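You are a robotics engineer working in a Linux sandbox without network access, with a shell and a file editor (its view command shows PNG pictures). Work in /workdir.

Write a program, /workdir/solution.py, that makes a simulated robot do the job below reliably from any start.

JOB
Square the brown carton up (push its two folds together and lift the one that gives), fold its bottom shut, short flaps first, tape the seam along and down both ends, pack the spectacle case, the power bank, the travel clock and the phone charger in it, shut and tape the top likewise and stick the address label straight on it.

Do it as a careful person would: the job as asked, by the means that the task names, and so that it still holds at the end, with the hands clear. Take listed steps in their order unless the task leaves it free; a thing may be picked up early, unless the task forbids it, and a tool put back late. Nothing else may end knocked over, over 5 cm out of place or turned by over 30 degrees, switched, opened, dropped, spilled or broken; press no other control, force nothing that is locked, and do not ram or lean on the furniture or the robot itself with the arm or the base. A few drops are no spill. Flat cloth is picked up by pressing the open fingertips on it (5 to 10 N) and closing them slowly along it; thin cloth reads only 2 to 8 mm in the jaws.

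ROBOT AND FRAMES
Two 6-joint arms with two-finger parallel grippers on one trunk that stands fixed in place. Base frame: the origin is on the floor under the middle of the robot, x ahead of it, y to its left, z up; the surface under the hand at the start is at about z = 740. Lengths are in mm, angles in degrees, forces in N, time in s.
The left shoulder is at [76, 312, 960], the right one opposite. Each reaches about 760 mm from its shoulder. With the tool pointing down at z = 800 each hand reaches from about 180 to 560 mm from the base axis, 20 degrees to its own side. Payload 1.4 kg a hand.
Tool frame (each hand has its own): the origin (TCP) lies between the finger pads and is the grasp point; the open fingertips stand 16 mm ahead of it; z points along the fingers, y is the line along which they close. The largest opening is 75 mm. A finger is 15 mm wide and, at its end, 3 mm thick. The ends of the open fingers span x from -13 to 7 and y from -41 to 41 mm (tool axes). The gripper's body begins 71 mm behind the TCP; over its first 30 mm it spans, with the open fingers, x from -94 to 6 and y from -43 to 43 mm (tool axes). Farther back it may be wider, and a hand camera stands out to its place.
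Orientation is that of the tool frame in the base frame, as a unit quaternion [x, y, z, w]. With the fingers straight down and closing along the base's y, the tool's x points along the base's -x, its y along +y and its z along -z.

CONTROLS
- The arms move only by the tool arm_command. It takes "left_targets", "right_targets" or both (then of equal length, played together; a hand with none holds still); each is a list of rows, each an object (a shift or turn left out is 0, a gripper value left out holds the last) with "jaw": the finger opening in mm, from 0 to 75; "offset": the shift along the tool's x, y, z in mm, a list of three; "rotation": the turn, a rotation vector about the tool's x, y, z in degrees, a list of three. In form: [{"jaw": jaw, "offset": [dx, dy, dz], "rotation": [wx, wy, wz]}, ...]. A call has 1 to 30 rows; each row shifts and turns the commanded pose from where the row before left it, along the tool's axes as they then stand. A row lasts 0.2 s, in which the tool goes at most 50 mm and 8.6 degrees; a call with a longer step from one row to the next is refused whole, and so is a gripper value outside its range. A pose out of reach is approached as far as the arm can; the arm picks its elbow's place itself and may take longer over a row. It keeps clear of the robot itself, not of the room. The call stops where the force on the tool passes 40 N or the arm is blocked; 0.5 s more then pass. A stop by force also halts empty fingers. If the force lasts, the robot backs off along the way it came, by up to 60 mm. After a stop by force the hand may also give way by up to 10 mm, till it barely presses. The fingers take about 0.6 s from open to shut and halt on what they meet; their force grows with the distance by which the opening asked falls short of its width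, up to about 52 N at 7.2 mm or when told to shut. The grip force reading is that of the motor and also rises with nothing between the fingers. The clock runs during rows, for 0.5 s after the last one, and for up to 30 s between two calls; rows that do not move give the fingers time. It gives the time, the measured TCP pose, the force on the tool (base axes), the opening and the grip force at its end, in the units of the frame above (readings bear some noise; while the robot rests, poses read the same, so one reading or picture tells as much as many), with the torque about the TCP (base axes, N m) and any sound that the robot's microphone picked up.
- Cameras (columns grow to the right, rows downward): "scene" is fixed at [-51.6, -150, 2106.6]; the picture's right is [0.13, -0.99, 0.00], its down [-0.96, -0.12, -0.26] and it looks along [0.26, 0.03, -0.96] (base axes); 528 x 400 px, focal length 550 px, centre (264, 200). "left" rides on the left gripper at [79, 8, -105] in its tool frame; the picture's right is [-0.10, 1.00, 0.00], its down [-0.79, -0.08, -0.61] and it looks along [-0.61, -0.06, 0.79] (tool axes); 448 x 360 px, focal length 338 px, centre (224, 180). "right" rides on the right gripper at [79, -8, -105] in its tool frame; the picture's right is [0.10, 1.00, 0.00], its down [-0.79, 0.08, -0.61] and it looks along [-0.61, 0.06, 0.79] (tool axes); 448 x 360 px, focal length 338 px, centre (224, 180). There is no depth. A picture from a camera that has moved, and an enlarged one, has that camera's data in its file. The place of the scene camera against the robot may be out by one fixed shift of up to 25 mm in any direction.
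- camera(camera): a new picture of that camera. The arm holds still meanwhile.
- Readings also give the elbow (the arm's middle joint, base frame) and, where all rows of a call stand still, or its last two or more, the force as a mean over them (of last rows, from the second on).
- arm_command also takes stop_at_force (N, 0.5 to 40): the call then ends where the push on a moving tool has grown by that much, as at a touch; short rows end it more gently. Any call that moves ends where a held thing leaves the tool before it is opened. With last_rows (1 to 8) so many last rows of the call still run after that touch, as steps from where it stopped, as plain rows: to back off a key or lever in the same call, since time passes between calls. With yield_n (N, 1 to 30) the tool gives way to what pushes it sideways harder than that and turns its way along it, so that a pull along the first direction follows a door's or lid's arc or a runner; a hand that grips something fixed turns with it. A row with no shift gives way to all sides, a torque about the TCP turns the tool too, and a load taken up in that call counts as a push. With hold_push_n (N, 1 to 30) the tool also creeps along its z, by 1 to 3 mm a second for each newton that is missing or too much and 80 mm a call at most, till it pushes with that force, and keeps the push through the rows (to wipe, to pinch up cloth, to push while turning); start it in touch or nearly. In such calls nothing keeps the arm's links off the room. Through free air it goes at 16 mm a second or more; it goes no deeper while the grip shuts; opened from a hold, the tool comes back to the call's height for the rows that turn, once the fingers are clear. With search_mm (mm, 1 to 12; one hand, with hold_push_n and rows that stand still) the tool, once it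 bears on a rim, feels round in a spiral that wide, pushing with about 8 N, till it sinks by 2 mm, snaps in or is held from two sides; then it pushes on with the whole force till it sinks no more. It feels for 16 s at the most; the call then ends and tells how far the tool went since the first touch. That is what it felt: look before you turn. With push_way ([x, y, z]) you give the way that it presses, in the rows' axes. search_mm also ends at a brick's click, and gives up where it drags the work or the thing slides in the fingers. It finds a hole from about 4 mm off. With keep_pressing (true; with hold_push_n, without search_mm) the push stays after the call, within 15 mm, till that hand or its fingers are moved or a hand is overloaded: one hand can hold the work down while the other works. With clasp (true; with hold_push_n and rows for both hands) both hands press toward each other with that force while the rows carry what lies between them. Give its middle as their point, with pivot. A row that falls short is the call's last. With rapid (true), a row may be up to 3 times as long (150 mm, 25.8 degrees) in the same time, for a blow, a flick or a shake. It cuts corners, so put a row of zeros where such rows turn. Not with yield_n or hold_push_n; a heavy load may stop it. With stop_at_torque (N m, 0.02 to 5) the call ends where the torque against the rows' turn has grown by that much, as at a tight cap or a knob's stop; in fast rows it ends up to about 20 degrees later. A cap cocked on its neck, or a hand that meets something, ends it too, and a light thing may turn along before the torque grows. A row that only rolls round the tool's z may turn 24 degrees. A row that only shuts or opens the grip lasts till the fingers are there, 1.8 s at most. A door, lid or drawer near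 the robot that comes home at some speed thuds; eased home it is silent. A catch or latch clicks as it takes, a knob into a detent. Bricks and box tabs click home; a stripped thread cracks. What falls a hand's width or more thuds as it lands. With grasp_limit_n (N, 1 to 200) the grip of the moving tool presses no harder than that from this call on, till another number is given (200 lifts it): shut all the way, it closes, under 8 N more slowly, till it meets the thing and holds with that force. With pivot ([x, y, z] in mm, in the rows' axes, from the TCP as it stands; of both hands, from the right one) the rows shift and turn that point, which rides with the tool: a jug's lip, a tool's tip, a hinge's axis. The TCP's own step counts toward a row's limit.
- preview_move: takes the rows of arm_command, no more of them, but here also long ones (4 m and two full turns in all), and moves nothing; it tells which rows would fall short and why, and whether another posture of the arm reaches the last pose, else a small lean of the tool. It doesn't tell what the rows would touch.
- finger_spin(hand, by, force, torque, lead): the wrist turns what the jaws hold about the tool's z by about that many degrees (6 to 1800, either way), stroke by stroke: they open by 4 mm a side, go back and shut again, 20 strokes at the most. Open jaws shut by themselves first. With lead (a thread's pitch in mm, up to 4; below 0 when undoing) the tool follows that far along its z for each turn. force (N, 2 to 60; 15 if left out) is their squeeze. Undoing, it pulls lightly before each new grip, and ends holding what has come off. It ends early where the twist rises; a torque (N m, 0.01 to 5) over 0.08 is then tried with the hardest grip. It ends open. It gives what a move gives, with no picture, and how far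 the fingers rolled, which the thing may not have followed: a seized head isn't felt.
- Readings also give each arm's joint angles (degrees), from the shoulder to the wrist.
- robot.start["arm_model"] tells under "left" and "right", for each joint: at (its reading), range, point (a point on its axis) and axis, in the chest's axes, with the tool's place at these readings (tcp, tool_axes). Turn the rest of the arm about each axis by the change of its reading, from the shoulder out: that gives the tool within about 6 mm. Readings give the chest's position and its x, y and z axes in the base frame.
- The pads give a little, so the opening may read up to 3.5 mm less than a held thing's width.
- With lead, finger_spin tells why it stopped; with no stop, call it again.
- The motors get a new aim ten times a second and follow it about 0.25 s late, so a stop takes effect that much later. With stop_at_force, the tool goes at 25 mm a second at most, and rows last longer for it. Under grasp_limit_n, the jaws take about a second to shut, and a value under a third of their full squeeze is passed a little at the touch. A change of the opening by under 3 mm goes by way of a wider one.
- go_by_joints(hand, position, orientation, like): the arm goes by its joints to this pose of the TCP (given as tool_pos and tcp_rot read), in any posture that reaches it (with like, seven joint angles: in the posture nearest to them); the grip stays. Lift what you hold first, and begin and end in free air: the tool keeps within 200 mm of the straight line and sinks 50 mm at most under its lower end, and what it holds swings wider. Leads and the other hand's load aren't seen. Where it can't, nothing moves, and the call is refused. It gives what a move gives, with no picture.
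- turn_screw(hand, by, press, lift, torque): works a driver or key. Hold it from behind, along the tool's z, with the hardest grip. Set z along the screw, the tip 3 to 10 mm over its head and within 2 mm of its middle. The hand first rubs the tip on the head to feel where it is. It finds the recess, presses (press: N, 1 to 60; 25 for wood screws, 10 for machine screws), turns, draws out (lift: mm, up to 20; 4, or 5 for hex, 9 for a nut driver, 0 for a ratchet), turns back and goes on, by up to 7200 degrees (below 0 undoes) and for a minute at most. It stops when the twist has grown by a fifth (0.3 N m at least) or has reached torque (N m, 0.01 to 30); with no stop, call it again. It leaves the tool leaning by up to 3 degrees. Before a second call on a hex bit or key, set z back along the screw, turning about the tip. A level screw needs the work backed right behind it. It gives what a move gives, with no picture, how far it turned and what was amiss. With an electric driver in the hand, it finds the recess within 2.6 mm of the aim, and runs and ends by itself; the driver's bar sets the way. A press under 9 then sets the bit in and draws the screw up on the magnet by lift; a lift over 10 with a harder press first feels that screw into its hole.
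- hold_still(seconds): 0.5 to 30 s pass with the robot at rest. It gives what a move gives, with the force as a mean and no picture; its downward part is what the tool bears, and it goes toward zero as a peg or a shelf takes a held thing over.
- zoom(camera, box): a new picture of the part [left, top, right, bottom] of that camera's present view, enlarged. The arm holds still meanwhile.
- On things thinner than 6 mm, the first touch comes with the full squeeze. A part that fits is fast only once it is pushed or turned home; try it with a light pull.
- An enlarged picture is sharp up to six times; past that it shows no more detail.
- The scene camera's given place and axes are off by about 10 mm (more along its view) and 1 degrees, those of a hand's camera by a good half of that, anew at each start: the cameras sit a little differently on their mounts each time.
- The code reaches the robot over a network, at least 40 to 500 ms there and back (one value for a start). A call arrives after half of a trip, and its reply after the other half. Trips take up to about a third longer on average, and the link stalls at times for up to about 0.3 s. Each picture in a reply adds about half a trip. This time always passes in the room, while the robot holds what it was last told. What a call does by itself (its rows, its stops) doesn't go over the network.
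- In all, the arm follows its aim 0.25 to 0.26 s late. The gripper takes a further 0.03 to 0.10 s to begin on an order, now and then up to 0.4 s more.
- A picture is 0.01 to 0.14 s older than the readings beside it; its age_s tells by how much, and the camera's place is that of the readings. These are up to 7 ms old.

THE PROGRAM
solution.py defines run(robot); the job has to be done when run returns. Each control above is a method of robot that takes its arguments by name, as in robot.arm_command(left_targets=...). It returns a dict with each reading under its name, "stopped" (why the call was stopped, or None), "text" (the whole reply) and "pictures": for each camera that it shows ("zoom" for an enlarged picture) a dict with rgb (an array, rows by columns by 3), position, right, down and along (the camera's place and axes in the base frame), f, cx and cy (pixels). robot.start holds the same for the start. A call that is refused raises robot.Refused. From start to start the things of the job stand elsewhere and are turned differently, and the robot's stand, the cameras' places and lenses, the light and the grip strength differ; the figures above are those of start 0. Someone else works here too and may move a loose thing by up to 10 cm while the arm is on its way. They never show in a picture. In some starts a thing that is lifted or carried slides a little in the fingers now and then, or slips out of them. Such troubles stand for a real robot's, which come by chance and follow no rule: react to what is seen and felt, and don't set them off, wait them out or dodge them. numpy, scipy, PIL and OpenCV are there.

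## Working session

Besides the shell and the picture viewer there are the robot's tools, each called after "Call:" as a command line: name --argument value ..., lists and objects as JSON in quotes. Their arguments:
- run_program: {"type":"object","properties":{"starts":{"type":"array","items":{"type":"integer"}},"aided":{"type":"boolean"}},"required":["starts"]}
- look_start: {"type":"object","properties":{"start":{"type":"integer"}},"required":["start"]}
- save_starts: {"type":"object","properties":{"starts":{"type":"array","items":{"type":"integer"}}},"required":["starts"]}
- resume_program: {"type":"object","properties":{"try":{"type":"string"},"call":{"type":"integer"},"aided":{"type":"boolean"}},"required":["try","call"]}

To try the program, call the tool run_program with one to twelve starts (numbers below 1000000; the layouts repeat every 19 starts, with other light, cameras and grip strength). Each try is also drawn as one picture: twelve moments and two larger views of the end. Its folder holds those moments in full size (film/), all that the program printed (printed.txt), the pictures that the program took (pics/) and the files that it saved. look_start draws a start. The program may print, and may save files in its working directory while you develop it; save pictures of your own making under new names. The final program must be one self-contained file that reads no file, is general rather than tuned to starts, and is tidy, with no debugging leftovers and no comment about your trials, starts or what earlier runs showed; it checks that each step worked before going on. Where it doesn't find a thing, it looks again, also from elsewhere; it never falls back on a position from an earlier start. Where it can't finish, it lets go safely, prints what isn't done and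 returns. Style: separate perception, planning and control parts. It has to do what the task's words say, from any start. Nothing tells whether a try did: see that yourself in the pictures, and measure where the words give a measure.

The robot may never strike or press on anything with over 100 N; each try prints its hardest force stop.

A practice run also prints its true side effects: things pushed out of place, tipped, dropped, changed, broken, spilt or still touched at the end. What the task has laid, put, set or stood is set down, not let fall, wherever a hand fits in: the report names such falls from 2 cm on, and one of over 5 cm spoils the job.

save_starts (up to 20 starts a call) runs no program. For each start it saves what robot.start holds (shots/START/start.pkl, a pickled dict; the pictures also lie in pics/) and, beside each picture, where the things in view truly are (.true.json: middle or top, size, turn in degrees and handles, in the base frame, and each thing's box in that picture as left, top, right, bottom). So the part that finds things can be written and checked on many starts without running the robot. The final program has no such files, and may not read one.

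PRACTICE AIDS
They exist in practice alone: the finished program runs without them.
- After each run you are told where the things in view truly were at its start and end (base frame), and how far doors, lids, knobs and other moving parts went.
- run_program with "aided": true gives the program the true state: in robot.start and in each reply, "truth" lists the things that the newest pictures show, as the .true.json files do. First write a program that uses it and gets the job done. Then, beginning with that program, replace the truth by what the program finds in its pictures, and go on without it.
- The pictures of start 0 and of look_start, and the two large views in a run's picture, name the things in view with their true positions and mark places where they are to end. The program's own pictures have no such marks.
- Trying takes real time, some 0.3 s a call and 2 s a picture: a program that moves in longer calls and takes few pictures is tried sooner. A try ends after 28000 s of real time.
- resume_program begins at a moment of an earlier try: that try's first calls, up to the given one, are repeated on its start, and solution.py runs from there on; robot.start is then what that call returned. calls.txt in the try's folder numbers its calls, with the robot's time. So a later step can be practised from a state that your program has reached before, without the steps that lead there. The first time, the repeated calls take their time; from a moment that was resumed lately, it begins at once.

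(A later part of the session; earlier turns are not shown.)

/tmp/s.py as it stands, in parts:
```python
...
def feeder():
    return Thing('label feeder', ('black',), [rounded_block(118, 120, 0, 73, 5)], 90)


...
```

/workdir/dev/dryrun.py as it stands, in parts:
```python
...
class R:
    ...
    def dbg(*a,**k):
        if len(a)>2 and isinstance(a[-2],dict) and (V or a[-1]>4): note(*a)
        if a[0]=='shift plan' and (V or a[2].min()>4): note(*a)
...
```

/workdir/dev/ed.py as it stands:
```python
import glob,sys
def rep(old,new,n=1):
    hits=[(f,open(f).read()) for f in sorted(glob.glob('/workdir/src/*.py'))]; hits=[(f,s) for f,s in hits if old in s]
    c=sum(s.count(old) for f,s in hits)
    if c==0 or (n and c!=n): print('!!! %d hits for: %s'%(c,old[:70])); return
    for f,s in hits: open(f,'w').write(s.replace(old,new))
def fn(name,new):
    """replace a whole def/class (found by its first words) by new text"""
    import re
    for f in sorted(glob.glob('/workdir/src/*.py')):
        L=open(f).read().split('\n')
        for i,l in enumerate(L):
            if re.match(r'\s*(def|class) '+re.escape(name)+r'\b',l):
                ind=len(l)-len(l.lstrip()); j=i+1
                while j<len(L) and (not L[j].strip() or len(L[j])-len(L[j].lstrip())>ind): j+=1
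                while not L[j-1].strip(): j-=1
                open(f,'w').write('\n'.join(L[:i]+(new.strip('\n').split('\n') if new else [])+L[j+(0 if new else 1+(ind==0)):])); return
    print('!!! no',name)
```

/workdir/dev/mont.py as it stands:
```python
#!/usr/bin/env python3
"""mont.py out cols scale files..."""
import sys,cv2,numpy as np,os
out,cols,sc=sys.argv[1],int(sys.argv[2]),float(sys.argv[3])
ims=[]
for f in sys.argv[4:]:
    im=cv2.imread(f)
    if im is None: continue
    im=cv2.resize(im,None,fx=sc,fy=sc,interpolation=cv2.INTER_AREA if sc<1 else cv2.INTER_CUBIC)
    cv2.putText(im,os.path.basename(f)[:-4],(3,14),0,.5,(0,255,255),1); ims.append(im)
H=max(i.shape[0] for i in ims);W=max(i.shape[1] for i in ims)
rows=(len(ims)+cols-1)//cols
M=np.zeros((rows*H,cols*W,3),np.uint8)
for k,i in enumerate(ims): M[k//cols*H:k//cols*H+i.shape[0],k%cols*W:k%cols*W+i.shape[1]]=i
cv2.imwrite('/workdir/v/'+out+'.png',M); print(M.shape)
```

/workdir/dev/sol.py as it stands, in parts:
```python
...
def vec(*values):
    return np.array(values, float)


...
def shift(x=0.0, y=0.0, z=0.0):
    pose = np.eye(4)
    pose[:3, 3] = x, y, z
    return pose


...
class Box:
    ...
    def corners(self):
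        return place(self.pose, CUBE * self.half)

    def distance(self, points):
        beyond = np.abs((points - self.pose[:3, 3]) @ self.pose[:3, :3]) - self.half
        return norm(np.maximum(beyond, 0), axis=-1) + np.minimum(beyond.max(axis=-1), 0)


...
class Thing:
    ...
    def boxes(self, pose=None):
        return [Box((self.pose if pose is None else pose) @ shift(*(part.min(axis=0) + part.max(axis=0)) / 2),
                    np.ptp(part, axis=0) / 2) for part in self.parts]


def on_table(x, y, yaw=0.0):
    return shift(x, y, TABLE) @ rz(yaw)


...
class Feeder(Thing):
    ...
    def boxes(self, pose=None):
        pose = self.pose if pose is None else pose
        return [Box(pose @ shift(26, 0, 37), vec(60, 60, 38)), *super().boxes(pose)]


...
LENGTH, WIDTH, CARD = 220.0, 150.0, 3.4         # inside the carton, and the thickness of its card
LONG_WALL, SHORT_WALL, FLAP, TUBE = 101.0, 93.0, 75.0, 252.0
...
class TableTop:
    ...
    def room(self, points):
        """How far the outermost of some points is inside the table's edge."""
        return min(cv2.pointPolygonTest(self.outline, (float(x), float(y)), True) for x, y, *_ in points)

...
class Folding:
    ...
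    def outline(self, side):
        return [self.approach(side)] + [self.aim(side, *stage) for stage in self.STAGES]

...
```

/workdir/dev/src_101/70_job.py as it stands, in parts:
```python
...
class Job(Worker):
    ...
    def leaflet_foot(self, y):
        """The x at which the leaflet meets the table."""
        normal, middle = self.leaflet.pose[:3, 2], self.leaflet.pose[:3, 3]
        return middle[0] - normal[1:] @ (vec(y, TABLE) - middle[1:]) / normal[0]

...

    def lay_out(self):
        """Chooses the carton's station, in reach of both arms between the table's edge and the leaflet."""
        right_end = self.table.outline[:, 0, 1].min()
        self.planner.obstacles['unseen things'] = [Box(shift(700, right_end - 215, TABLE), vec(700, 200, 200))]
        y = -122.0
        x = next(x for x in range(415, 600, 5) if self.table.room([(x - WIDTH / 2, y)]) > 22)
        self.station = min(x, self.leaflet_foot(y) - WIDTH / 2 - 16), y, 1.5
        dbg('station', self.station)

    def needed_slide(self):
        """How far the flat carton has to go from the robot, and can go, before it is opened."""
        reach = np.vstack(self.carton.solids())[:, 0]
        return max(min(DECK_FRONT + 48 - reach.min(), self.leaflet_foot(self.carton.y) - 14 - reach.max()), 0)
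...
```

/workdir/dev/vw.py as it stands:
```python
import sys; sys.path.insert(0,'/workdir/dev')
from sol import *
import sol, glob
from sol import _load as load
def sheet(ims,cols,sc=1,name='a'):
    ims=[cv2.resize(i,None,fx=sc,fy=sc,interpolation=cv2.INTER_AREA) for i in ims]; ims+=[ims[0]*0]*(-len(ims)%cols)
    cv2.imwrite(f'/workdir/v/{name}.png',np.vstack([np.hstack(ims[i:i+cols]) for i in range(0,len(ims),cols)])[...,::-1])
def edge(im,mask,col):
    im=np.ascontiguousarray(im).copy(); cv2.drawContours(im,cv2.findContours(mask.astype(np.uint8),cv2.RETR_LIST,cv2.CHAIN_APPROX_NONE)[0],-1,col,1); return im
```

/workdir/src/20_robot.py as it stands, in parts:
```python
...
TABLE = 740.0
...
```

```bash
cd /workdir && ls runs/101_start15/pics | tail -30 | grep png | head -14 | tr '\n' ' '; ls runs/101_start15/film; grep -E "spot (address|tape)|station|table" runs/101_start15/log.txt | head -4 | cut -c1-200
```

```text
233_right.png 236_left.png 237_right.png 242_left.png 243_right.png 247_left.png 248_right.png 253_left.png 254_right.png 258_left.png 259_right.png 262_left.png 263_right.png 267_left.png 00_0s.png
01_21s.png
02_45s.png
03_63s.png
04_83s.png
05_123s.png
06_151s.png
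07_189s.png
08_224s.png
09_267s.png
10_358s.png
11_399s.png
# 74 table [[ 160. -810.]] [[560. 310.]]
# 74 spot tape gun 0.9 381,-643/4 err 2.9,0.2/-0.7
# 74 spot address label 0.8 511,20/-0 err 0.6,0.0/-0.3
# 74 station (np.float64(403.4498537716415), -122.0, 1.5)
```

```bash
cd /workdir && python3 dev/mont.py a 3 1 runs/101_start15/pics/232_left.png runs/101_start15/pics/236_left.png runs/101_start15/film/10_358s.png
```

```text
(400, 1920, 3)
```

View /workdir/v/a.png

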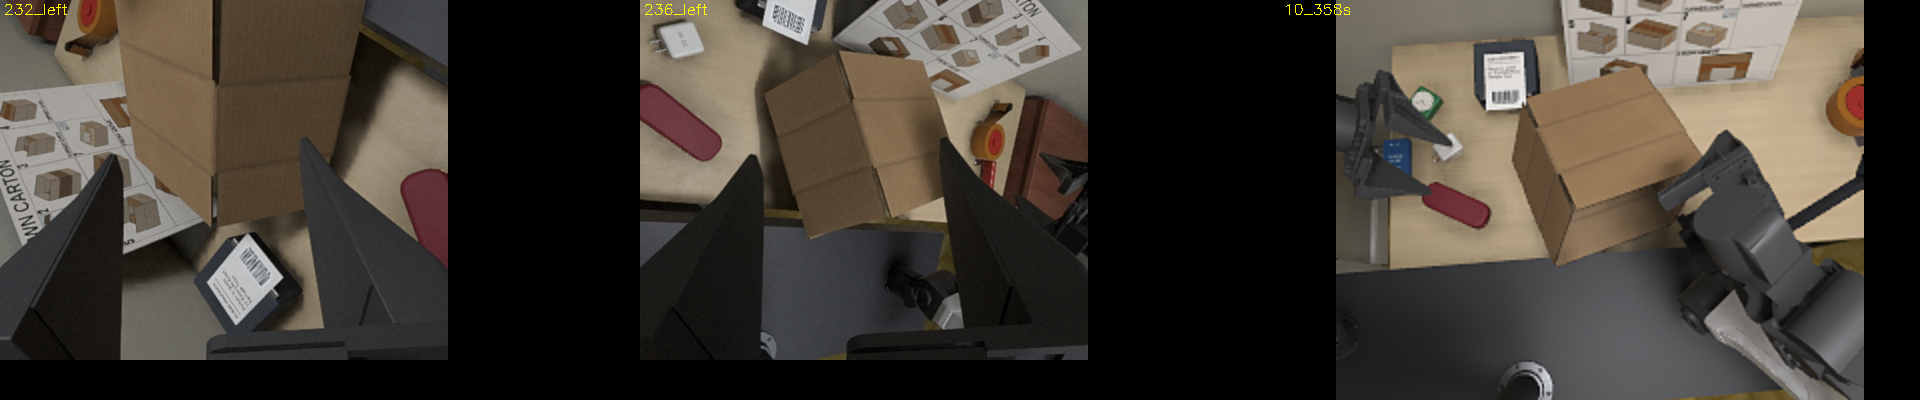

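```bash
cd /workdir && cat dev/dryrun.py; cat dev/drypatch.py 2>/dev/null
```

```text
# dryrun.py [-v] layouts : kinematic run with perfect perception
import sys; sys.path.insert(0,'/workdir/dev')
from vw import *
V='-v' in sys.argv
def truth(st):
    T={}
    for f in glob.glob(f'/workdir/shots/{st}/pics/*.true.json')+glob.glob(f'/workdir/shots/{st}/*.true.json'):
        d=json.load(open(f))
        for t in (d if isinstance(d,list) else d['things']): T[t['name']]=t
    return T
class R:
    Refused=KeyError
def dry(st):
    T=truth(st); r=R(); r.start=pickle.load(open(f'/workdir/shots/{st}/start.pkl','rb')); job=Job(r); d=job.driver; P=job.planner; out=[]; cur=['']
    def note(*a): out.append(f'{cur[0]}:'+' '.join(map(sol._f,a)))
    def dbg(*a,**k):
        if len(a)>2 and isinstance(a[-2],dict) and (V or a[-1]>4): note(*a)
        if a[0]=='shift plan' and (V or a[2].min()>4): note(*a)
    sol.dbg=dbg; sol.keep=lambda *a:0
    worst={}
    def play(tracks,rest=0):
        for aims in zip(*tracks.values()):
            for h,a in zip(tracks,aims):
                h.command=h.command_for(a); h.read=h.goal-sag(h.side,h.goal,h.effort)
                if a.jaw is not None: h.width=h.jaw=a.jaw
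            for h in tracks:
                o=P.other(h); q=h.goal+h.effort/STIFFNESS
                for k,v in (('lim',min(h.margin(q),h.margin(h.goal))),('arm',min(P.arm_gap(h,q,None,o.goal+o.effort/STIFFNESS),P.arm_gap(h,h.goal))),('body',P.room_gap(h,q,None,set(P.obstacles)-{'robot'}))):
                    if v<0: worst[cur[0],h.name[0],k]=min(worst.get((cur[0],h.name[0],k),0),v)
    d.play=play; d.get_in_step=lambda h:0; d.wait=lambda s:0; d.views=lambda h,**k:[None]; d.settle=lambda *a,**k:0
    def grip(h,o): h.width=o or want[0]; h.aim=replace(h.aim,jaw=None); want[0]=0; return h.width
    d.grip=grip; want=[0]
    def spot(th,*a,**k): want[0]=(th.width-1.5)*(th is not job.feeder); job.note(th); return True
    job.spot=spot
    def roll(aims,*a,**k): d.move({job.right:aims}); d.sounds[:]=['snap']
    job.roll=roll
    sol.find_carton=lambda e,*a,**k:(e,1); sol.taped_share=sol.seen_share=lambda *a:1; sol.find_thing=lambda t,*a,**k:(t.pose,1)
    if 'patch_dry' in globals(): patch_dry(job)
    c=T['brown carton inside']; yaw=c['yaw']+90; F=on_table(*c['top'][:2],yaw)@shift(45,0); job.note(Carton(*place(F,(0,-75,0))[:2],yaw))
    for th in job.items+[job.feeder]:
        t=T.get(th.name) or dict(centre=(230,330),yaw=0); th.pose=on_table(*t['centre'][:2],t['yaw']+90); job.note(th)
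    t=T.get('red tape gun'); job.gun.pose=(on_table(*t['centre'][:2],t['yaw']) if t else F@shift(38,-398)@rz(5))@shift(141.5,-51); job.note(job.gun); job.gun_home=job.gun.pose
    l=T['carton leaflet']['centre'] if 'carton leaflet' in T else (F[0,3]+230,F[1,3]-65); job.leaflet=Box(facing((l[0]-18,l[1],883),(-cos(21),0,sin(21)),(0,0,1)),vec(168,235,2))
    job.table=TableTop.__new__(TableTop); job.table.outline=np.array([[(x,y)] for x,y in ((l[0]-400,l[1]-540),(l[0],l[1]-540),(l[0],l[1]+580),(l[0]-400,l[1]+580))],np.float32)
    P.obstacles['leaflet']=[job.leaflet]; P.obstacles['unseen back']=[Box(shift(job.leaflet.pose[0,3]+210,0,1000),vec(100,1500,900))]
    job.lay_out(); t0=time.process_time()
    for k,(name,step) in list(enumerate(job.steps()))[2:int(os.environ.get('STOP',99))]:
        if str(k) in os.environ.get('SKIP','').split(','):
            if k in (8,18): job.note(replace(job.carton,flaps=(90,)*4))
            continue
        cur[0]=k
        try: step(); os.environ.get('REC') and job.recover()
        except Setback as e:
            note('FAIL',e,[f.name for f in traceback.extract_tb(e.__traceback__)][1:],traceback.extract_tb(e.__traceback__)[1].lineno); break
    print(f'== {st} flat {F[0,3]:.0f},{F[1,3]:.0f}/{yaw:.0f} st {job.station[0]:.0f} cpu {time.process_time()-t0:.0f}',' '.join(f'{a}{b}-{c}{v:.0f}' for (a,b,c),v in worst.items()))
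    for o in out: print('   ',o[:230])
    sys.stdout.flush()
if os.path.exists('/workdir/dev/drypatch.py'): exec(open('/workdir/dev/drypatch.py').read())
for st in [a for a in sys.argv[1:] if a[0]!='-']: dry(int(st))
```

```bash
cd /workdir && python3 - <<'EOF'
import sys; sys.path.insert(0,'dev')
from ed import *
s=open('src/70_job.py').read(); i=s.index('    def lay_out'); print(s[i:i+900])
fn('lay_out','''    def lay_out(self):
        """Chooses the carton's station: in reach of both arms, on the table, before the leaflet, beside the feeder."""
        right_end = self.table.outline[:, 0, 1].min()
        self.planner.obstacles['unseen things'] = [Box(shift(700, right_end - 215, TABLE), vec(700, 200, 200))]
        for y in range(-122, -175, -4):
            x = next(x for x in range(415, 600, 5) if self.table.room([(x - WIDTH / 2, y)]) > 22)
            self.station = min(x, self.leaflet_foot(y) - WIDTH / 2 - 16), y, 1.5
            needed = Box(on_table(*self.station), vec(WIDTH / 2 + 25, LENGTH / 2 + CARD, TUBE))
            if min(needed.distance(box.corners()).min() for box in self.feeder.boxes()) > 8:
                break
        dbg('station', self.station)
''')
EOF
./build.sh "dict()"; sed -i 's/st {job.station\[0\]:.0f}/st {job.station[0]:.0f},{job.station[1]:.0f} feeder {job.feeder.pose[0,3]:.0f},{job.feeder.pose[1,3]:.0f}\/{heading(job.feeder.pose):.0f}/' dev/dryrun.py; STOP=2 python3 dev/dryrun.py $(seq 0 18)
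```

```text
    def lay_out(self):
        """Chooses the carton's station, in reach of both arms between the table's edge and the leaflet."""
        right_end = self.table.outline[:, 0, 1].min()
        self.planner.obstacles['unseen things'] = [Box(shift(700, right_end - 215, TABLE), vec(700, 200, 200))]
        y = -122.0
        x = next(x for x in range(415, 600, 5) if self.table.room([(x - WIDTH / 2, y)]) > 22)
        self.station = min(x, self.leaflet_foot(y) - WIDTH / 2 - 16), y, 1.5
        dbg('station', self.station)

    def needed_slide(self):
        """How far the flat carton has to go from the robot, and can go, before it is opened."""
        reach = np.vstack(self.carton.solids())[:, 0]
        return max(min(DECK_FRONT + 48 - reach.min(), self.leaflet_foot(self.carton.y) - 14 - reach.max()), 0)

    def make_room(self):
        """Moves aside the items that lie where the hands a
== 0 flat 271,-113/5 st 405,-122 feeder 530,94/-6 cpu 0 
== 1 flat 440,-245/0 st 415,-122 feeder 610,20/0 cpu 0 
== 2 flat 340,-145/0 st 406,-122 feeder 510,120/0 cpu 0 
== 3 flat 485,-263/1 st 415,-122 feeder 683,41/-5 cpu 0 
== 4 flat 370,-259/-11 st 415,-122 feeder 589,67/4 cpu 0 
== 5 flat 418,-236/-15 st 415,-122 feeder 606,150/9 cpu 0 
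== 6 flat 440,-145/0 st 415,-122 feeder 610,120/0 cpu 0 
== 7 flat 340,-195/0 st 404,-122 feeder 510,70/0 cpu 0 
== 8 flat 340,-145/0 st 405,-122 feeder 510,120/0 cpu 0 
== 9 flat 340,-145/0 st 405,-122 feeder 510,120/0 cpu 0 
== 10 flat 300,-230/2 st 400,-122 feeder 521,60/-4 cpu 0 
== 11 flat 331,-158/-13 st 397,-122 feeder 510,137/-32 cpu 0 
== 12 flat 490,-195/0 st 420,-122 feeder 660,70/0 cpu 0 
== 13 flat 465,-214/0 st 415,-122 feeder 608,130/19 cpu 0 
== 14 flat 305,-81/4 st 399,-122 feeder 472,150/10 cpu 0 
== 15 flat 340,-245/0 st 404,-166 feeder 510,20/0 cpu 0 
== 16 flat 340,-195/0 st 404,-122 feeder 510,70/0 cpu 0 
== 17 flat 439,-206/-8 st 415,-138 feeder 550,33/10 cpu 0 
== 18 flat 291,-139/10 st 395,-122 feeder 535,215/-4 cpu 0 
```

```bash
cd /workdir && (OMP_NUM_THREADS=1 python3 dev/dryrun.py 15 17 > /tmp/dry15.txt 2>&1 &) ; cat > dev/seg <<'EOF'
#!/bin/bash
# seg RUN START from to [width]
awk -v a=$3 -v b=$4 '{n=($1=="#")?$2:$1} n>=a && n<=b' /workdir/runs/$1_start$2/log.txt | sed -E 's/ (bw|lw|rw):(89|90|91)\??//g; s/carton ([0-9-]+,[0-9-]+,[0-9]+ y)/c\1/' | cut -c1-${5:-190}
EOF
chmod +x dev/seg; grep -n "SETBACK" runs/101_start1[134]/log.txt | cut -c1-170
```

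```text
runs/101_start11/log.txt:275:# 227 SETBACK a flap did not go down | <lambda>:2516 fold:2268
runs/101_start11/log.txt:783:# 610 SETBACK the tape did not run on | <lambda>:2517 tape:2324 lay_strip:2339 roll:2310
runs/101_start11/log.txt:835:# 653 SETBACK the tape did not run on | <lambda>:2517 tape:2324 lay_strip:2339 roll:2310
runs/101_start13/log.txt:258:# 216 SETBACK stopped in row 2 (left hand): the arm was blocked (hand on something outside); the commanded pose is now the measured one | <la
runs/101_start13/log.txt:461:# 369 SETBACK the right arm cannot take the pose that is needed [from: ] [to: r0J6=117] | <lambda>:2524 pack:2403 travel:1744 _route2:2669
runs/101_start14/log.txt:693:# 549 SETBACK the tape did not run on | <lambda>:2517 tape:2324 lay_strip:2339 roll:2310
```

```bash
cd /workdir && dev/seg 101 11 588 610 230 | grep -v -E "^(59[6-9]|60[0-3]) "; dev/seg 101 11 649 653; dev/seg 101 11 688 697; echo; dev/seg 101 14 545 549; echo;  dev/seg 101 13 211 216; dev/seg 101 13 340 369 | grep "^#"
```

```text
588 arm l[375,-23,856] w37 bbf:90 btf:90 c468,-123,792 y-89 t90 fbf:90 ftf:90 lbf:90 ltf:90 rbf:90 rtf:90 
# 588 hold [-8.3  3.1  1.5] bbf:90 btf:90 c468,-123,792 y-89 t90 fbf:90 ftf:90 lbf:90 ltf:90 rbf:90 rtf:90
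589 arm r[285,-303,1065] w75 bbf:90 btf:90 c468,-123,792 y-89 t90 fbf:90 ftf:90 lbf:90 ltf:90 rbf:90 rtf:90 
590 arm r[284,-303,1065] w75 bbf:90 btf:90 c468,-123,792 y-89 t90 fbf:90 ftf:90 lbf:90 ltf:90 rbf:90 rtf:90 
# 591 carton 0.72 390,-123/0.7 c90.0 f[90 90 90 90] err [-0.9  0.5  1.9] | bbf:90 btf:90 c468,-123,792 y-89 t90 fbf:90 ftf:90 lbf:90 ltf:90 rbf:90 rtf:90
# 591 taping {tilt=6.0 last_lean=80.3 drift=6.7 x=-52.6 y=1.0 yaw=-65.4 pitch=-26.5 roll=28.8} 1.1 
592 arm r[386,-502,864] w75 bbf:90 btf:90 c468,-124,792 y-89 t90 fbf:90 ftf:90 lbf:90 ltf:90 rbf:90? rtf:90 
593 arm r[376,-559,828] w75 bbf:90 btf:90 c468,-124,792 y-89 t90 fbf:90 ftf:90 lbf:90 ltf:90 rbf:90? rtf:90 
594 arm r[377,-559,828] w75 bbf:90 btf:90 c468,-124,792 y-89 t90 fbf:90 ftf:90 lbf:90 ltf:90 rbf:90? rtf:90 
# 595 spot tape gun 1.0 419,-520/22 err -3.8,2.8/-2.4
# 600 grasp [ 0.2 -1.4 -1. ]
# 601 spot tape gun 1.0 419,-520/22 err -4.1,2.6/-2.1
604 arm r[354,-580,1131] w22 bbf:90 btf:90 c468,-124,792 y-89 t90 fbf:90 ftf:90 lbf:90 ltf:90 rbf:90? rtf:90 
605 arm r[401,-454,934] w22 bbf:90 btf:90 c468,-124,792 y-89 t90 fbf:90 ftf:90 lbf:90 ltf:90 rbf:90? rtf:90 
606 arm r[401,-396,940] w22 bbf:90 btf:90 c468,-124,792 y-89 t90 fbf:90 ftf:90 lbf:90 ltf:90 rbf:90? rtf:90 
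607 arm r[401,-396,941] w22 bbf:90 btf:90 c468,-124,792 y-89 t90 fbf:90 ftf:90 lbf:90 ltf:90 rbf:90? rtf:90 
608 arm r[401,-396,942] w22 bbf:90 btf:90 c468,-124,792 y-89 t90 fbf:90 ftf:90 lbf:90 ltf:90 rbf:90? rtf:90 
609 arm r[399,-381,954] w22 bbf:90 btf:90 c468,-124,792 y-89 t90 fbf:90 ftf:90 lbf:90 ltf:90 rbf:90? rtf:90 !! heard: rip, snap, rip
610 arm r[400,-383,985] w22 bbf:90 btf:90 c469,-124,792 y-89 t90 fbf:90 ftf:90 lbf:90 ltf:90 rbf:90? rtf:90 !! heard: rip
# 610 roll [  -2.  -124.    -5.7] [-2.   1.3 -3.7] rsrr bbf:90 btf:90 c469,-124,792 y-89 t90 fbf:90 ftf:90 lbf:90 ltf:90 rbf:90? rtf:90
# 610 SETBACK the tape did not run on | <lambda>:2517 tape:2324 lay_strip:2339 roll:2310
649 arm r[403,-396,944] w22 bbf:90 btf:90 c468,-123,792 y-89 t90 fbf:90 ftf:90 lbf:90 ltf:90 rbf:90? rtf:90 
650 arm r[403,-395,937] w22 bbf:90 btf:90 c468,-123,792 y-89 t90 fbf:90 ftf:90 lbf:90 ltf:90 rbf:90? rtf:90 
651 arm r[402,-399,945] w22 bbf:90 btf:90 c468,-123,792 y-89 t90 fbf:90 ftf:90 lbf:90 ltf:90 rbf:90? rtf:90 
652 arm r[402,-381,955] w22 bbf:90 btf:90 c468,-123,792 y-89 t90 fbf:90 ftf:90 lbf:90 ltf:90 rbf:90? rtf:90 !! heard: rip, snap, rip
653 arm r[401,-382,987] w22 bbf:90 btf:90 c468,-123,792 y-89 t90 fbf:90 ftf:90 lbf:90 ltf:90 rbf:90? rtf:90 !! heard: rip
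# 653 roll [  -0.6 -125.2   -5.2] [-0.6  0.2 -3.2] rsrr bbf:90 btf:90 c468,-123,792 y-89 t90 fbf:90 ftf:90 lbf:90 ltf:90 rbf:90? rtf:90
# 653 SETBACK the tape did not run on | <lambda>:2517 tape:2324 lay_strip:2339 roll:2310
688 arm r[387,-558,761] w56 bbf:90 btf:90 c467,-123,792 y-88 t90 fbf:90 ftf:90 lbf:90 ltf:90 rbf:90? rtf:90 
# 688 grasp [ 1.4 -0.3 -0.5]
# 689 spot tape gun 1.0 427,-514/25 err -4.2,2.0/-1.9
690 arm r[386,-558,760] w22 bbf:90 btf:90 c467,-123,792 y-88 t90 fbf:90 ftf:90 lbf:90 ltf:90 rbf:90? rtf:90 
691 arm r[383,-557,828] w22 bbf:90 btf:90 c467,-123,792 y-88 t90 fbf:90 ftf:90 lbf:90 ltf:90 rbf:90? rtf:90 
692 arm r[412,-474,923] w22 bbf:90 btf:90 c467,-123,792 y-88 t90 fbf:90 ftf:90 lbf:90 ltf:90 rbf:90? rtf:90 
693 arm r[403,-455,938] w22 bbf:90 btf:90 c467,-123,792 y-88 t90 fbf:90 ftf:90 lbf:90 ltf:90 rbf:90? rtf:90 
694 arm r[402,-396,938] w22 bbf:90 btf:90 c467,-123,792 y-88 t90 fbf:90 ftf:90 lbf:90 ltf:90 rbf:90? rtf:90 
695 arm r[402,-396,941] w22 bbf:90 btf:90 c467,-123,792 y-88 t90 fbf:90 ftf:90 lbf:90 ltf:90 rbf:90? rtf:90 
696 arm r[403,-398,942] w22 bbf:90 btf:90 c467,-123,792 y-88 t90 fbf:90 ftf:90 lbf:90 ltf:90 rbf:90? rtf:90 
697 arm r[402,-382,954] w22 bbf:90 btf:90 c467,-123,792 y-88 t90 fbf:90 ftf:90 lbf:90 ltf:90 rbf:90? rtf:90 !! heard: rip

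545 arm r[399,-395,941] w22 bbf:90 btf:90 c468,-121,792 y-89 t90 fbf:90 ftf:90 lbf:90 ltf:90 rbf:90? rtf:90? 
546 arm r[399,-397,948] w22 bbf:90 btf:90 c468,-121,792 y-89 t90 fbf:90 ftf:90 lbf:90 ltf:90 rbf:90? rtf:90? 
547 arm r[400,-399,945] w22 bbf:90 btf:90 c468,-121,792 y-89 t90 fbf:90 ftf:90 lbf:90 ltf:90 rbf:90? rtf:90? 
548 arm r[398,-380,960] w22 bbf:90 btf:90 c468,-121,792 y-89 t90 fbf:90 ftf:90 lbf:90 ltf:90 rbf:90? rtf:90? !! heard: rip, snap, rip
549 arm r[398,-382,991] w22 bbf:90 btf:90 c468,-121,792 y-89 t90 fbf:90 ftf:90 lbf:90 ltf:90 rbf:90? rtf:90? 
# 549 roll [  -3.4 -125.1   -3.3] [-3.4  0.3 -1.3] rsr bbf:90 btf:90 c468,-121,792 y-89 t90 fbf:90 ftf:90 lbf:90 ltf:90 rbf:90? rtf:90?
# 549 SETBACK the tape did not run on | <lambda>:2517 tape:2324 lay_strip:2339 roll:2310

211 arm l[357,-89,965] w0 r[466,-124,978] w0 bbf:28 bw:88 c332,-121,866 y-95 t90 fbf:24 lbf:94 lw:92 rbf:94 rw:92 
# 211 (26, 7) [19.3 22.7] [-6.6 -1.1 -1.1] [ 3.4  0.1 -1.2] bbf:28 bw:88 c332,-121,866 y-95 t90 fbf:24 lbf:94 lw:92 rbf:94 rw:92
212 arm l[367,-88,960] w0 r[451,-123,970] w0 bbf:48 bw:88 c332,-121,866 y-95 t90 fbf:38 lbf:94 lw:92 rbf:94 rw:92 
# 212 (36, 8) [32.9 42.5] [-4.   0.  -2.2] [-3.7  0.9 -6.3] bbf:48 bw:88 c332,-121,866 y-95 t90 fbf:38 lbf:94 lw:92 rbf:94 rw:92
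213 arm l[383,-86,954] w0 r[432,-126,962] w0 bbf:66 bw:88 c333,-121,866 y-95 t90 fbf:55 lbf:94 lw:92 rbf:94 rw:92 
# 213 (50, 7.3) [50.1 61.2] [2.9 1.6 0.4] [-13.   -1.3  -6.7] bbf:66 bw:88 c333,-121,866 y-95 t90 fbf:55 lbf:94 lw:92 rbf:94 rw:92
214 arm l[391,-86,938] w0 r[423,-125,947] w0 bbf:81 bw:88 c333,-121,866 y-95 t90 fbf:73 lbf:94 lw:92 rbf:94 rw:92 
# 214 (68, 6.6) [67.3 77.3] [ 1.9  1.6 -1.2] [-13.7  -1.7  -8.7] bbf:81 bw:88 c333,-121,866 y-95 t90 fbf:73 lbf:94 lw:92 rbf:94 rw:92
215 arm l[395,-85,922] w0 r[421,-124,935] w0 bbf:90 bw:88 c333,-121,866 y-95 t90 fbf:90 lbf:94 lw:92 rbf:94 rw:92 
# 215 (84, 7) [82.8 88.2] [ 3.2  2.3 -2. ] [-11.2  -1.1  -7.4] bbf:90 bw:88 c333,-121,866 y-95 t90 fbf:90 lbf:94 lw:92 rbf:94 rw:92
216 arm l[404,-97,934] w0 r[420,-123,937] w0 bbf:89 bw:88 c331,-121,866 y-95 t90 fbf:81 lbf:94 lw:92 rbf:94 rw:92 !! stopped in row 2 (left hand): the arm was blocked (hand on something outs
# 216 lead l 117/22 [ 0  5  4 13  1  1] lead r 36/6 [ 0  2  3 -4  6  0]
# 216 SETBACK stopped in row 2 (left hand): the arm was blocked (hand on something outside); the commanded pose is now the measured one | <lambda>:2516 fold:2261 push_flaps:2276 move:1669
# 341 grasp [-0.4 -1.3 -1.2]
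# 342 spot spectacle case 0.8 384,144/4 err 6.9,-1.4/2.0
# 347 set down [-3.4  0.1  6.9] 51.5
# 354 spot spectacle case 1.1 312,94/-99 err 8.2,5.2/1.4
# 357 spot spectacle case 1.1 311,96/-99 err 6.5,7.1/1.1
# 361 spot spectacle case 1.1 312,94/-99 err 8.4,5.2/1.2
# 366 grasp [-1.3 -0.   0.5]
# 367 spot spectacle case 1.1 314,93/-99 err 9.9,3.9/1.2
# 369 SETBACK the right arm cannot take the pose that is needed [from: ] [to: r0J6=117] | <lambda>:2524 pack:2403 travel:1744 _route2:2669
```

```bash
cd /workdir && cat /tmp/dry15.txt | cut -c1-260 | tail -60; wc -l src/*.py
```

```text
   167 src/10_geometry.py
   221 src/20_robot.py
   164 src/30_things.py
   174 src/40_views.py
   250 src/45_finding.py
   185 src/50_planning.py
   373 src/55_movements.py
   197 src/60_control.py
   276 src/65_handling.py
   571 src/70_job.py
  2578 total
```

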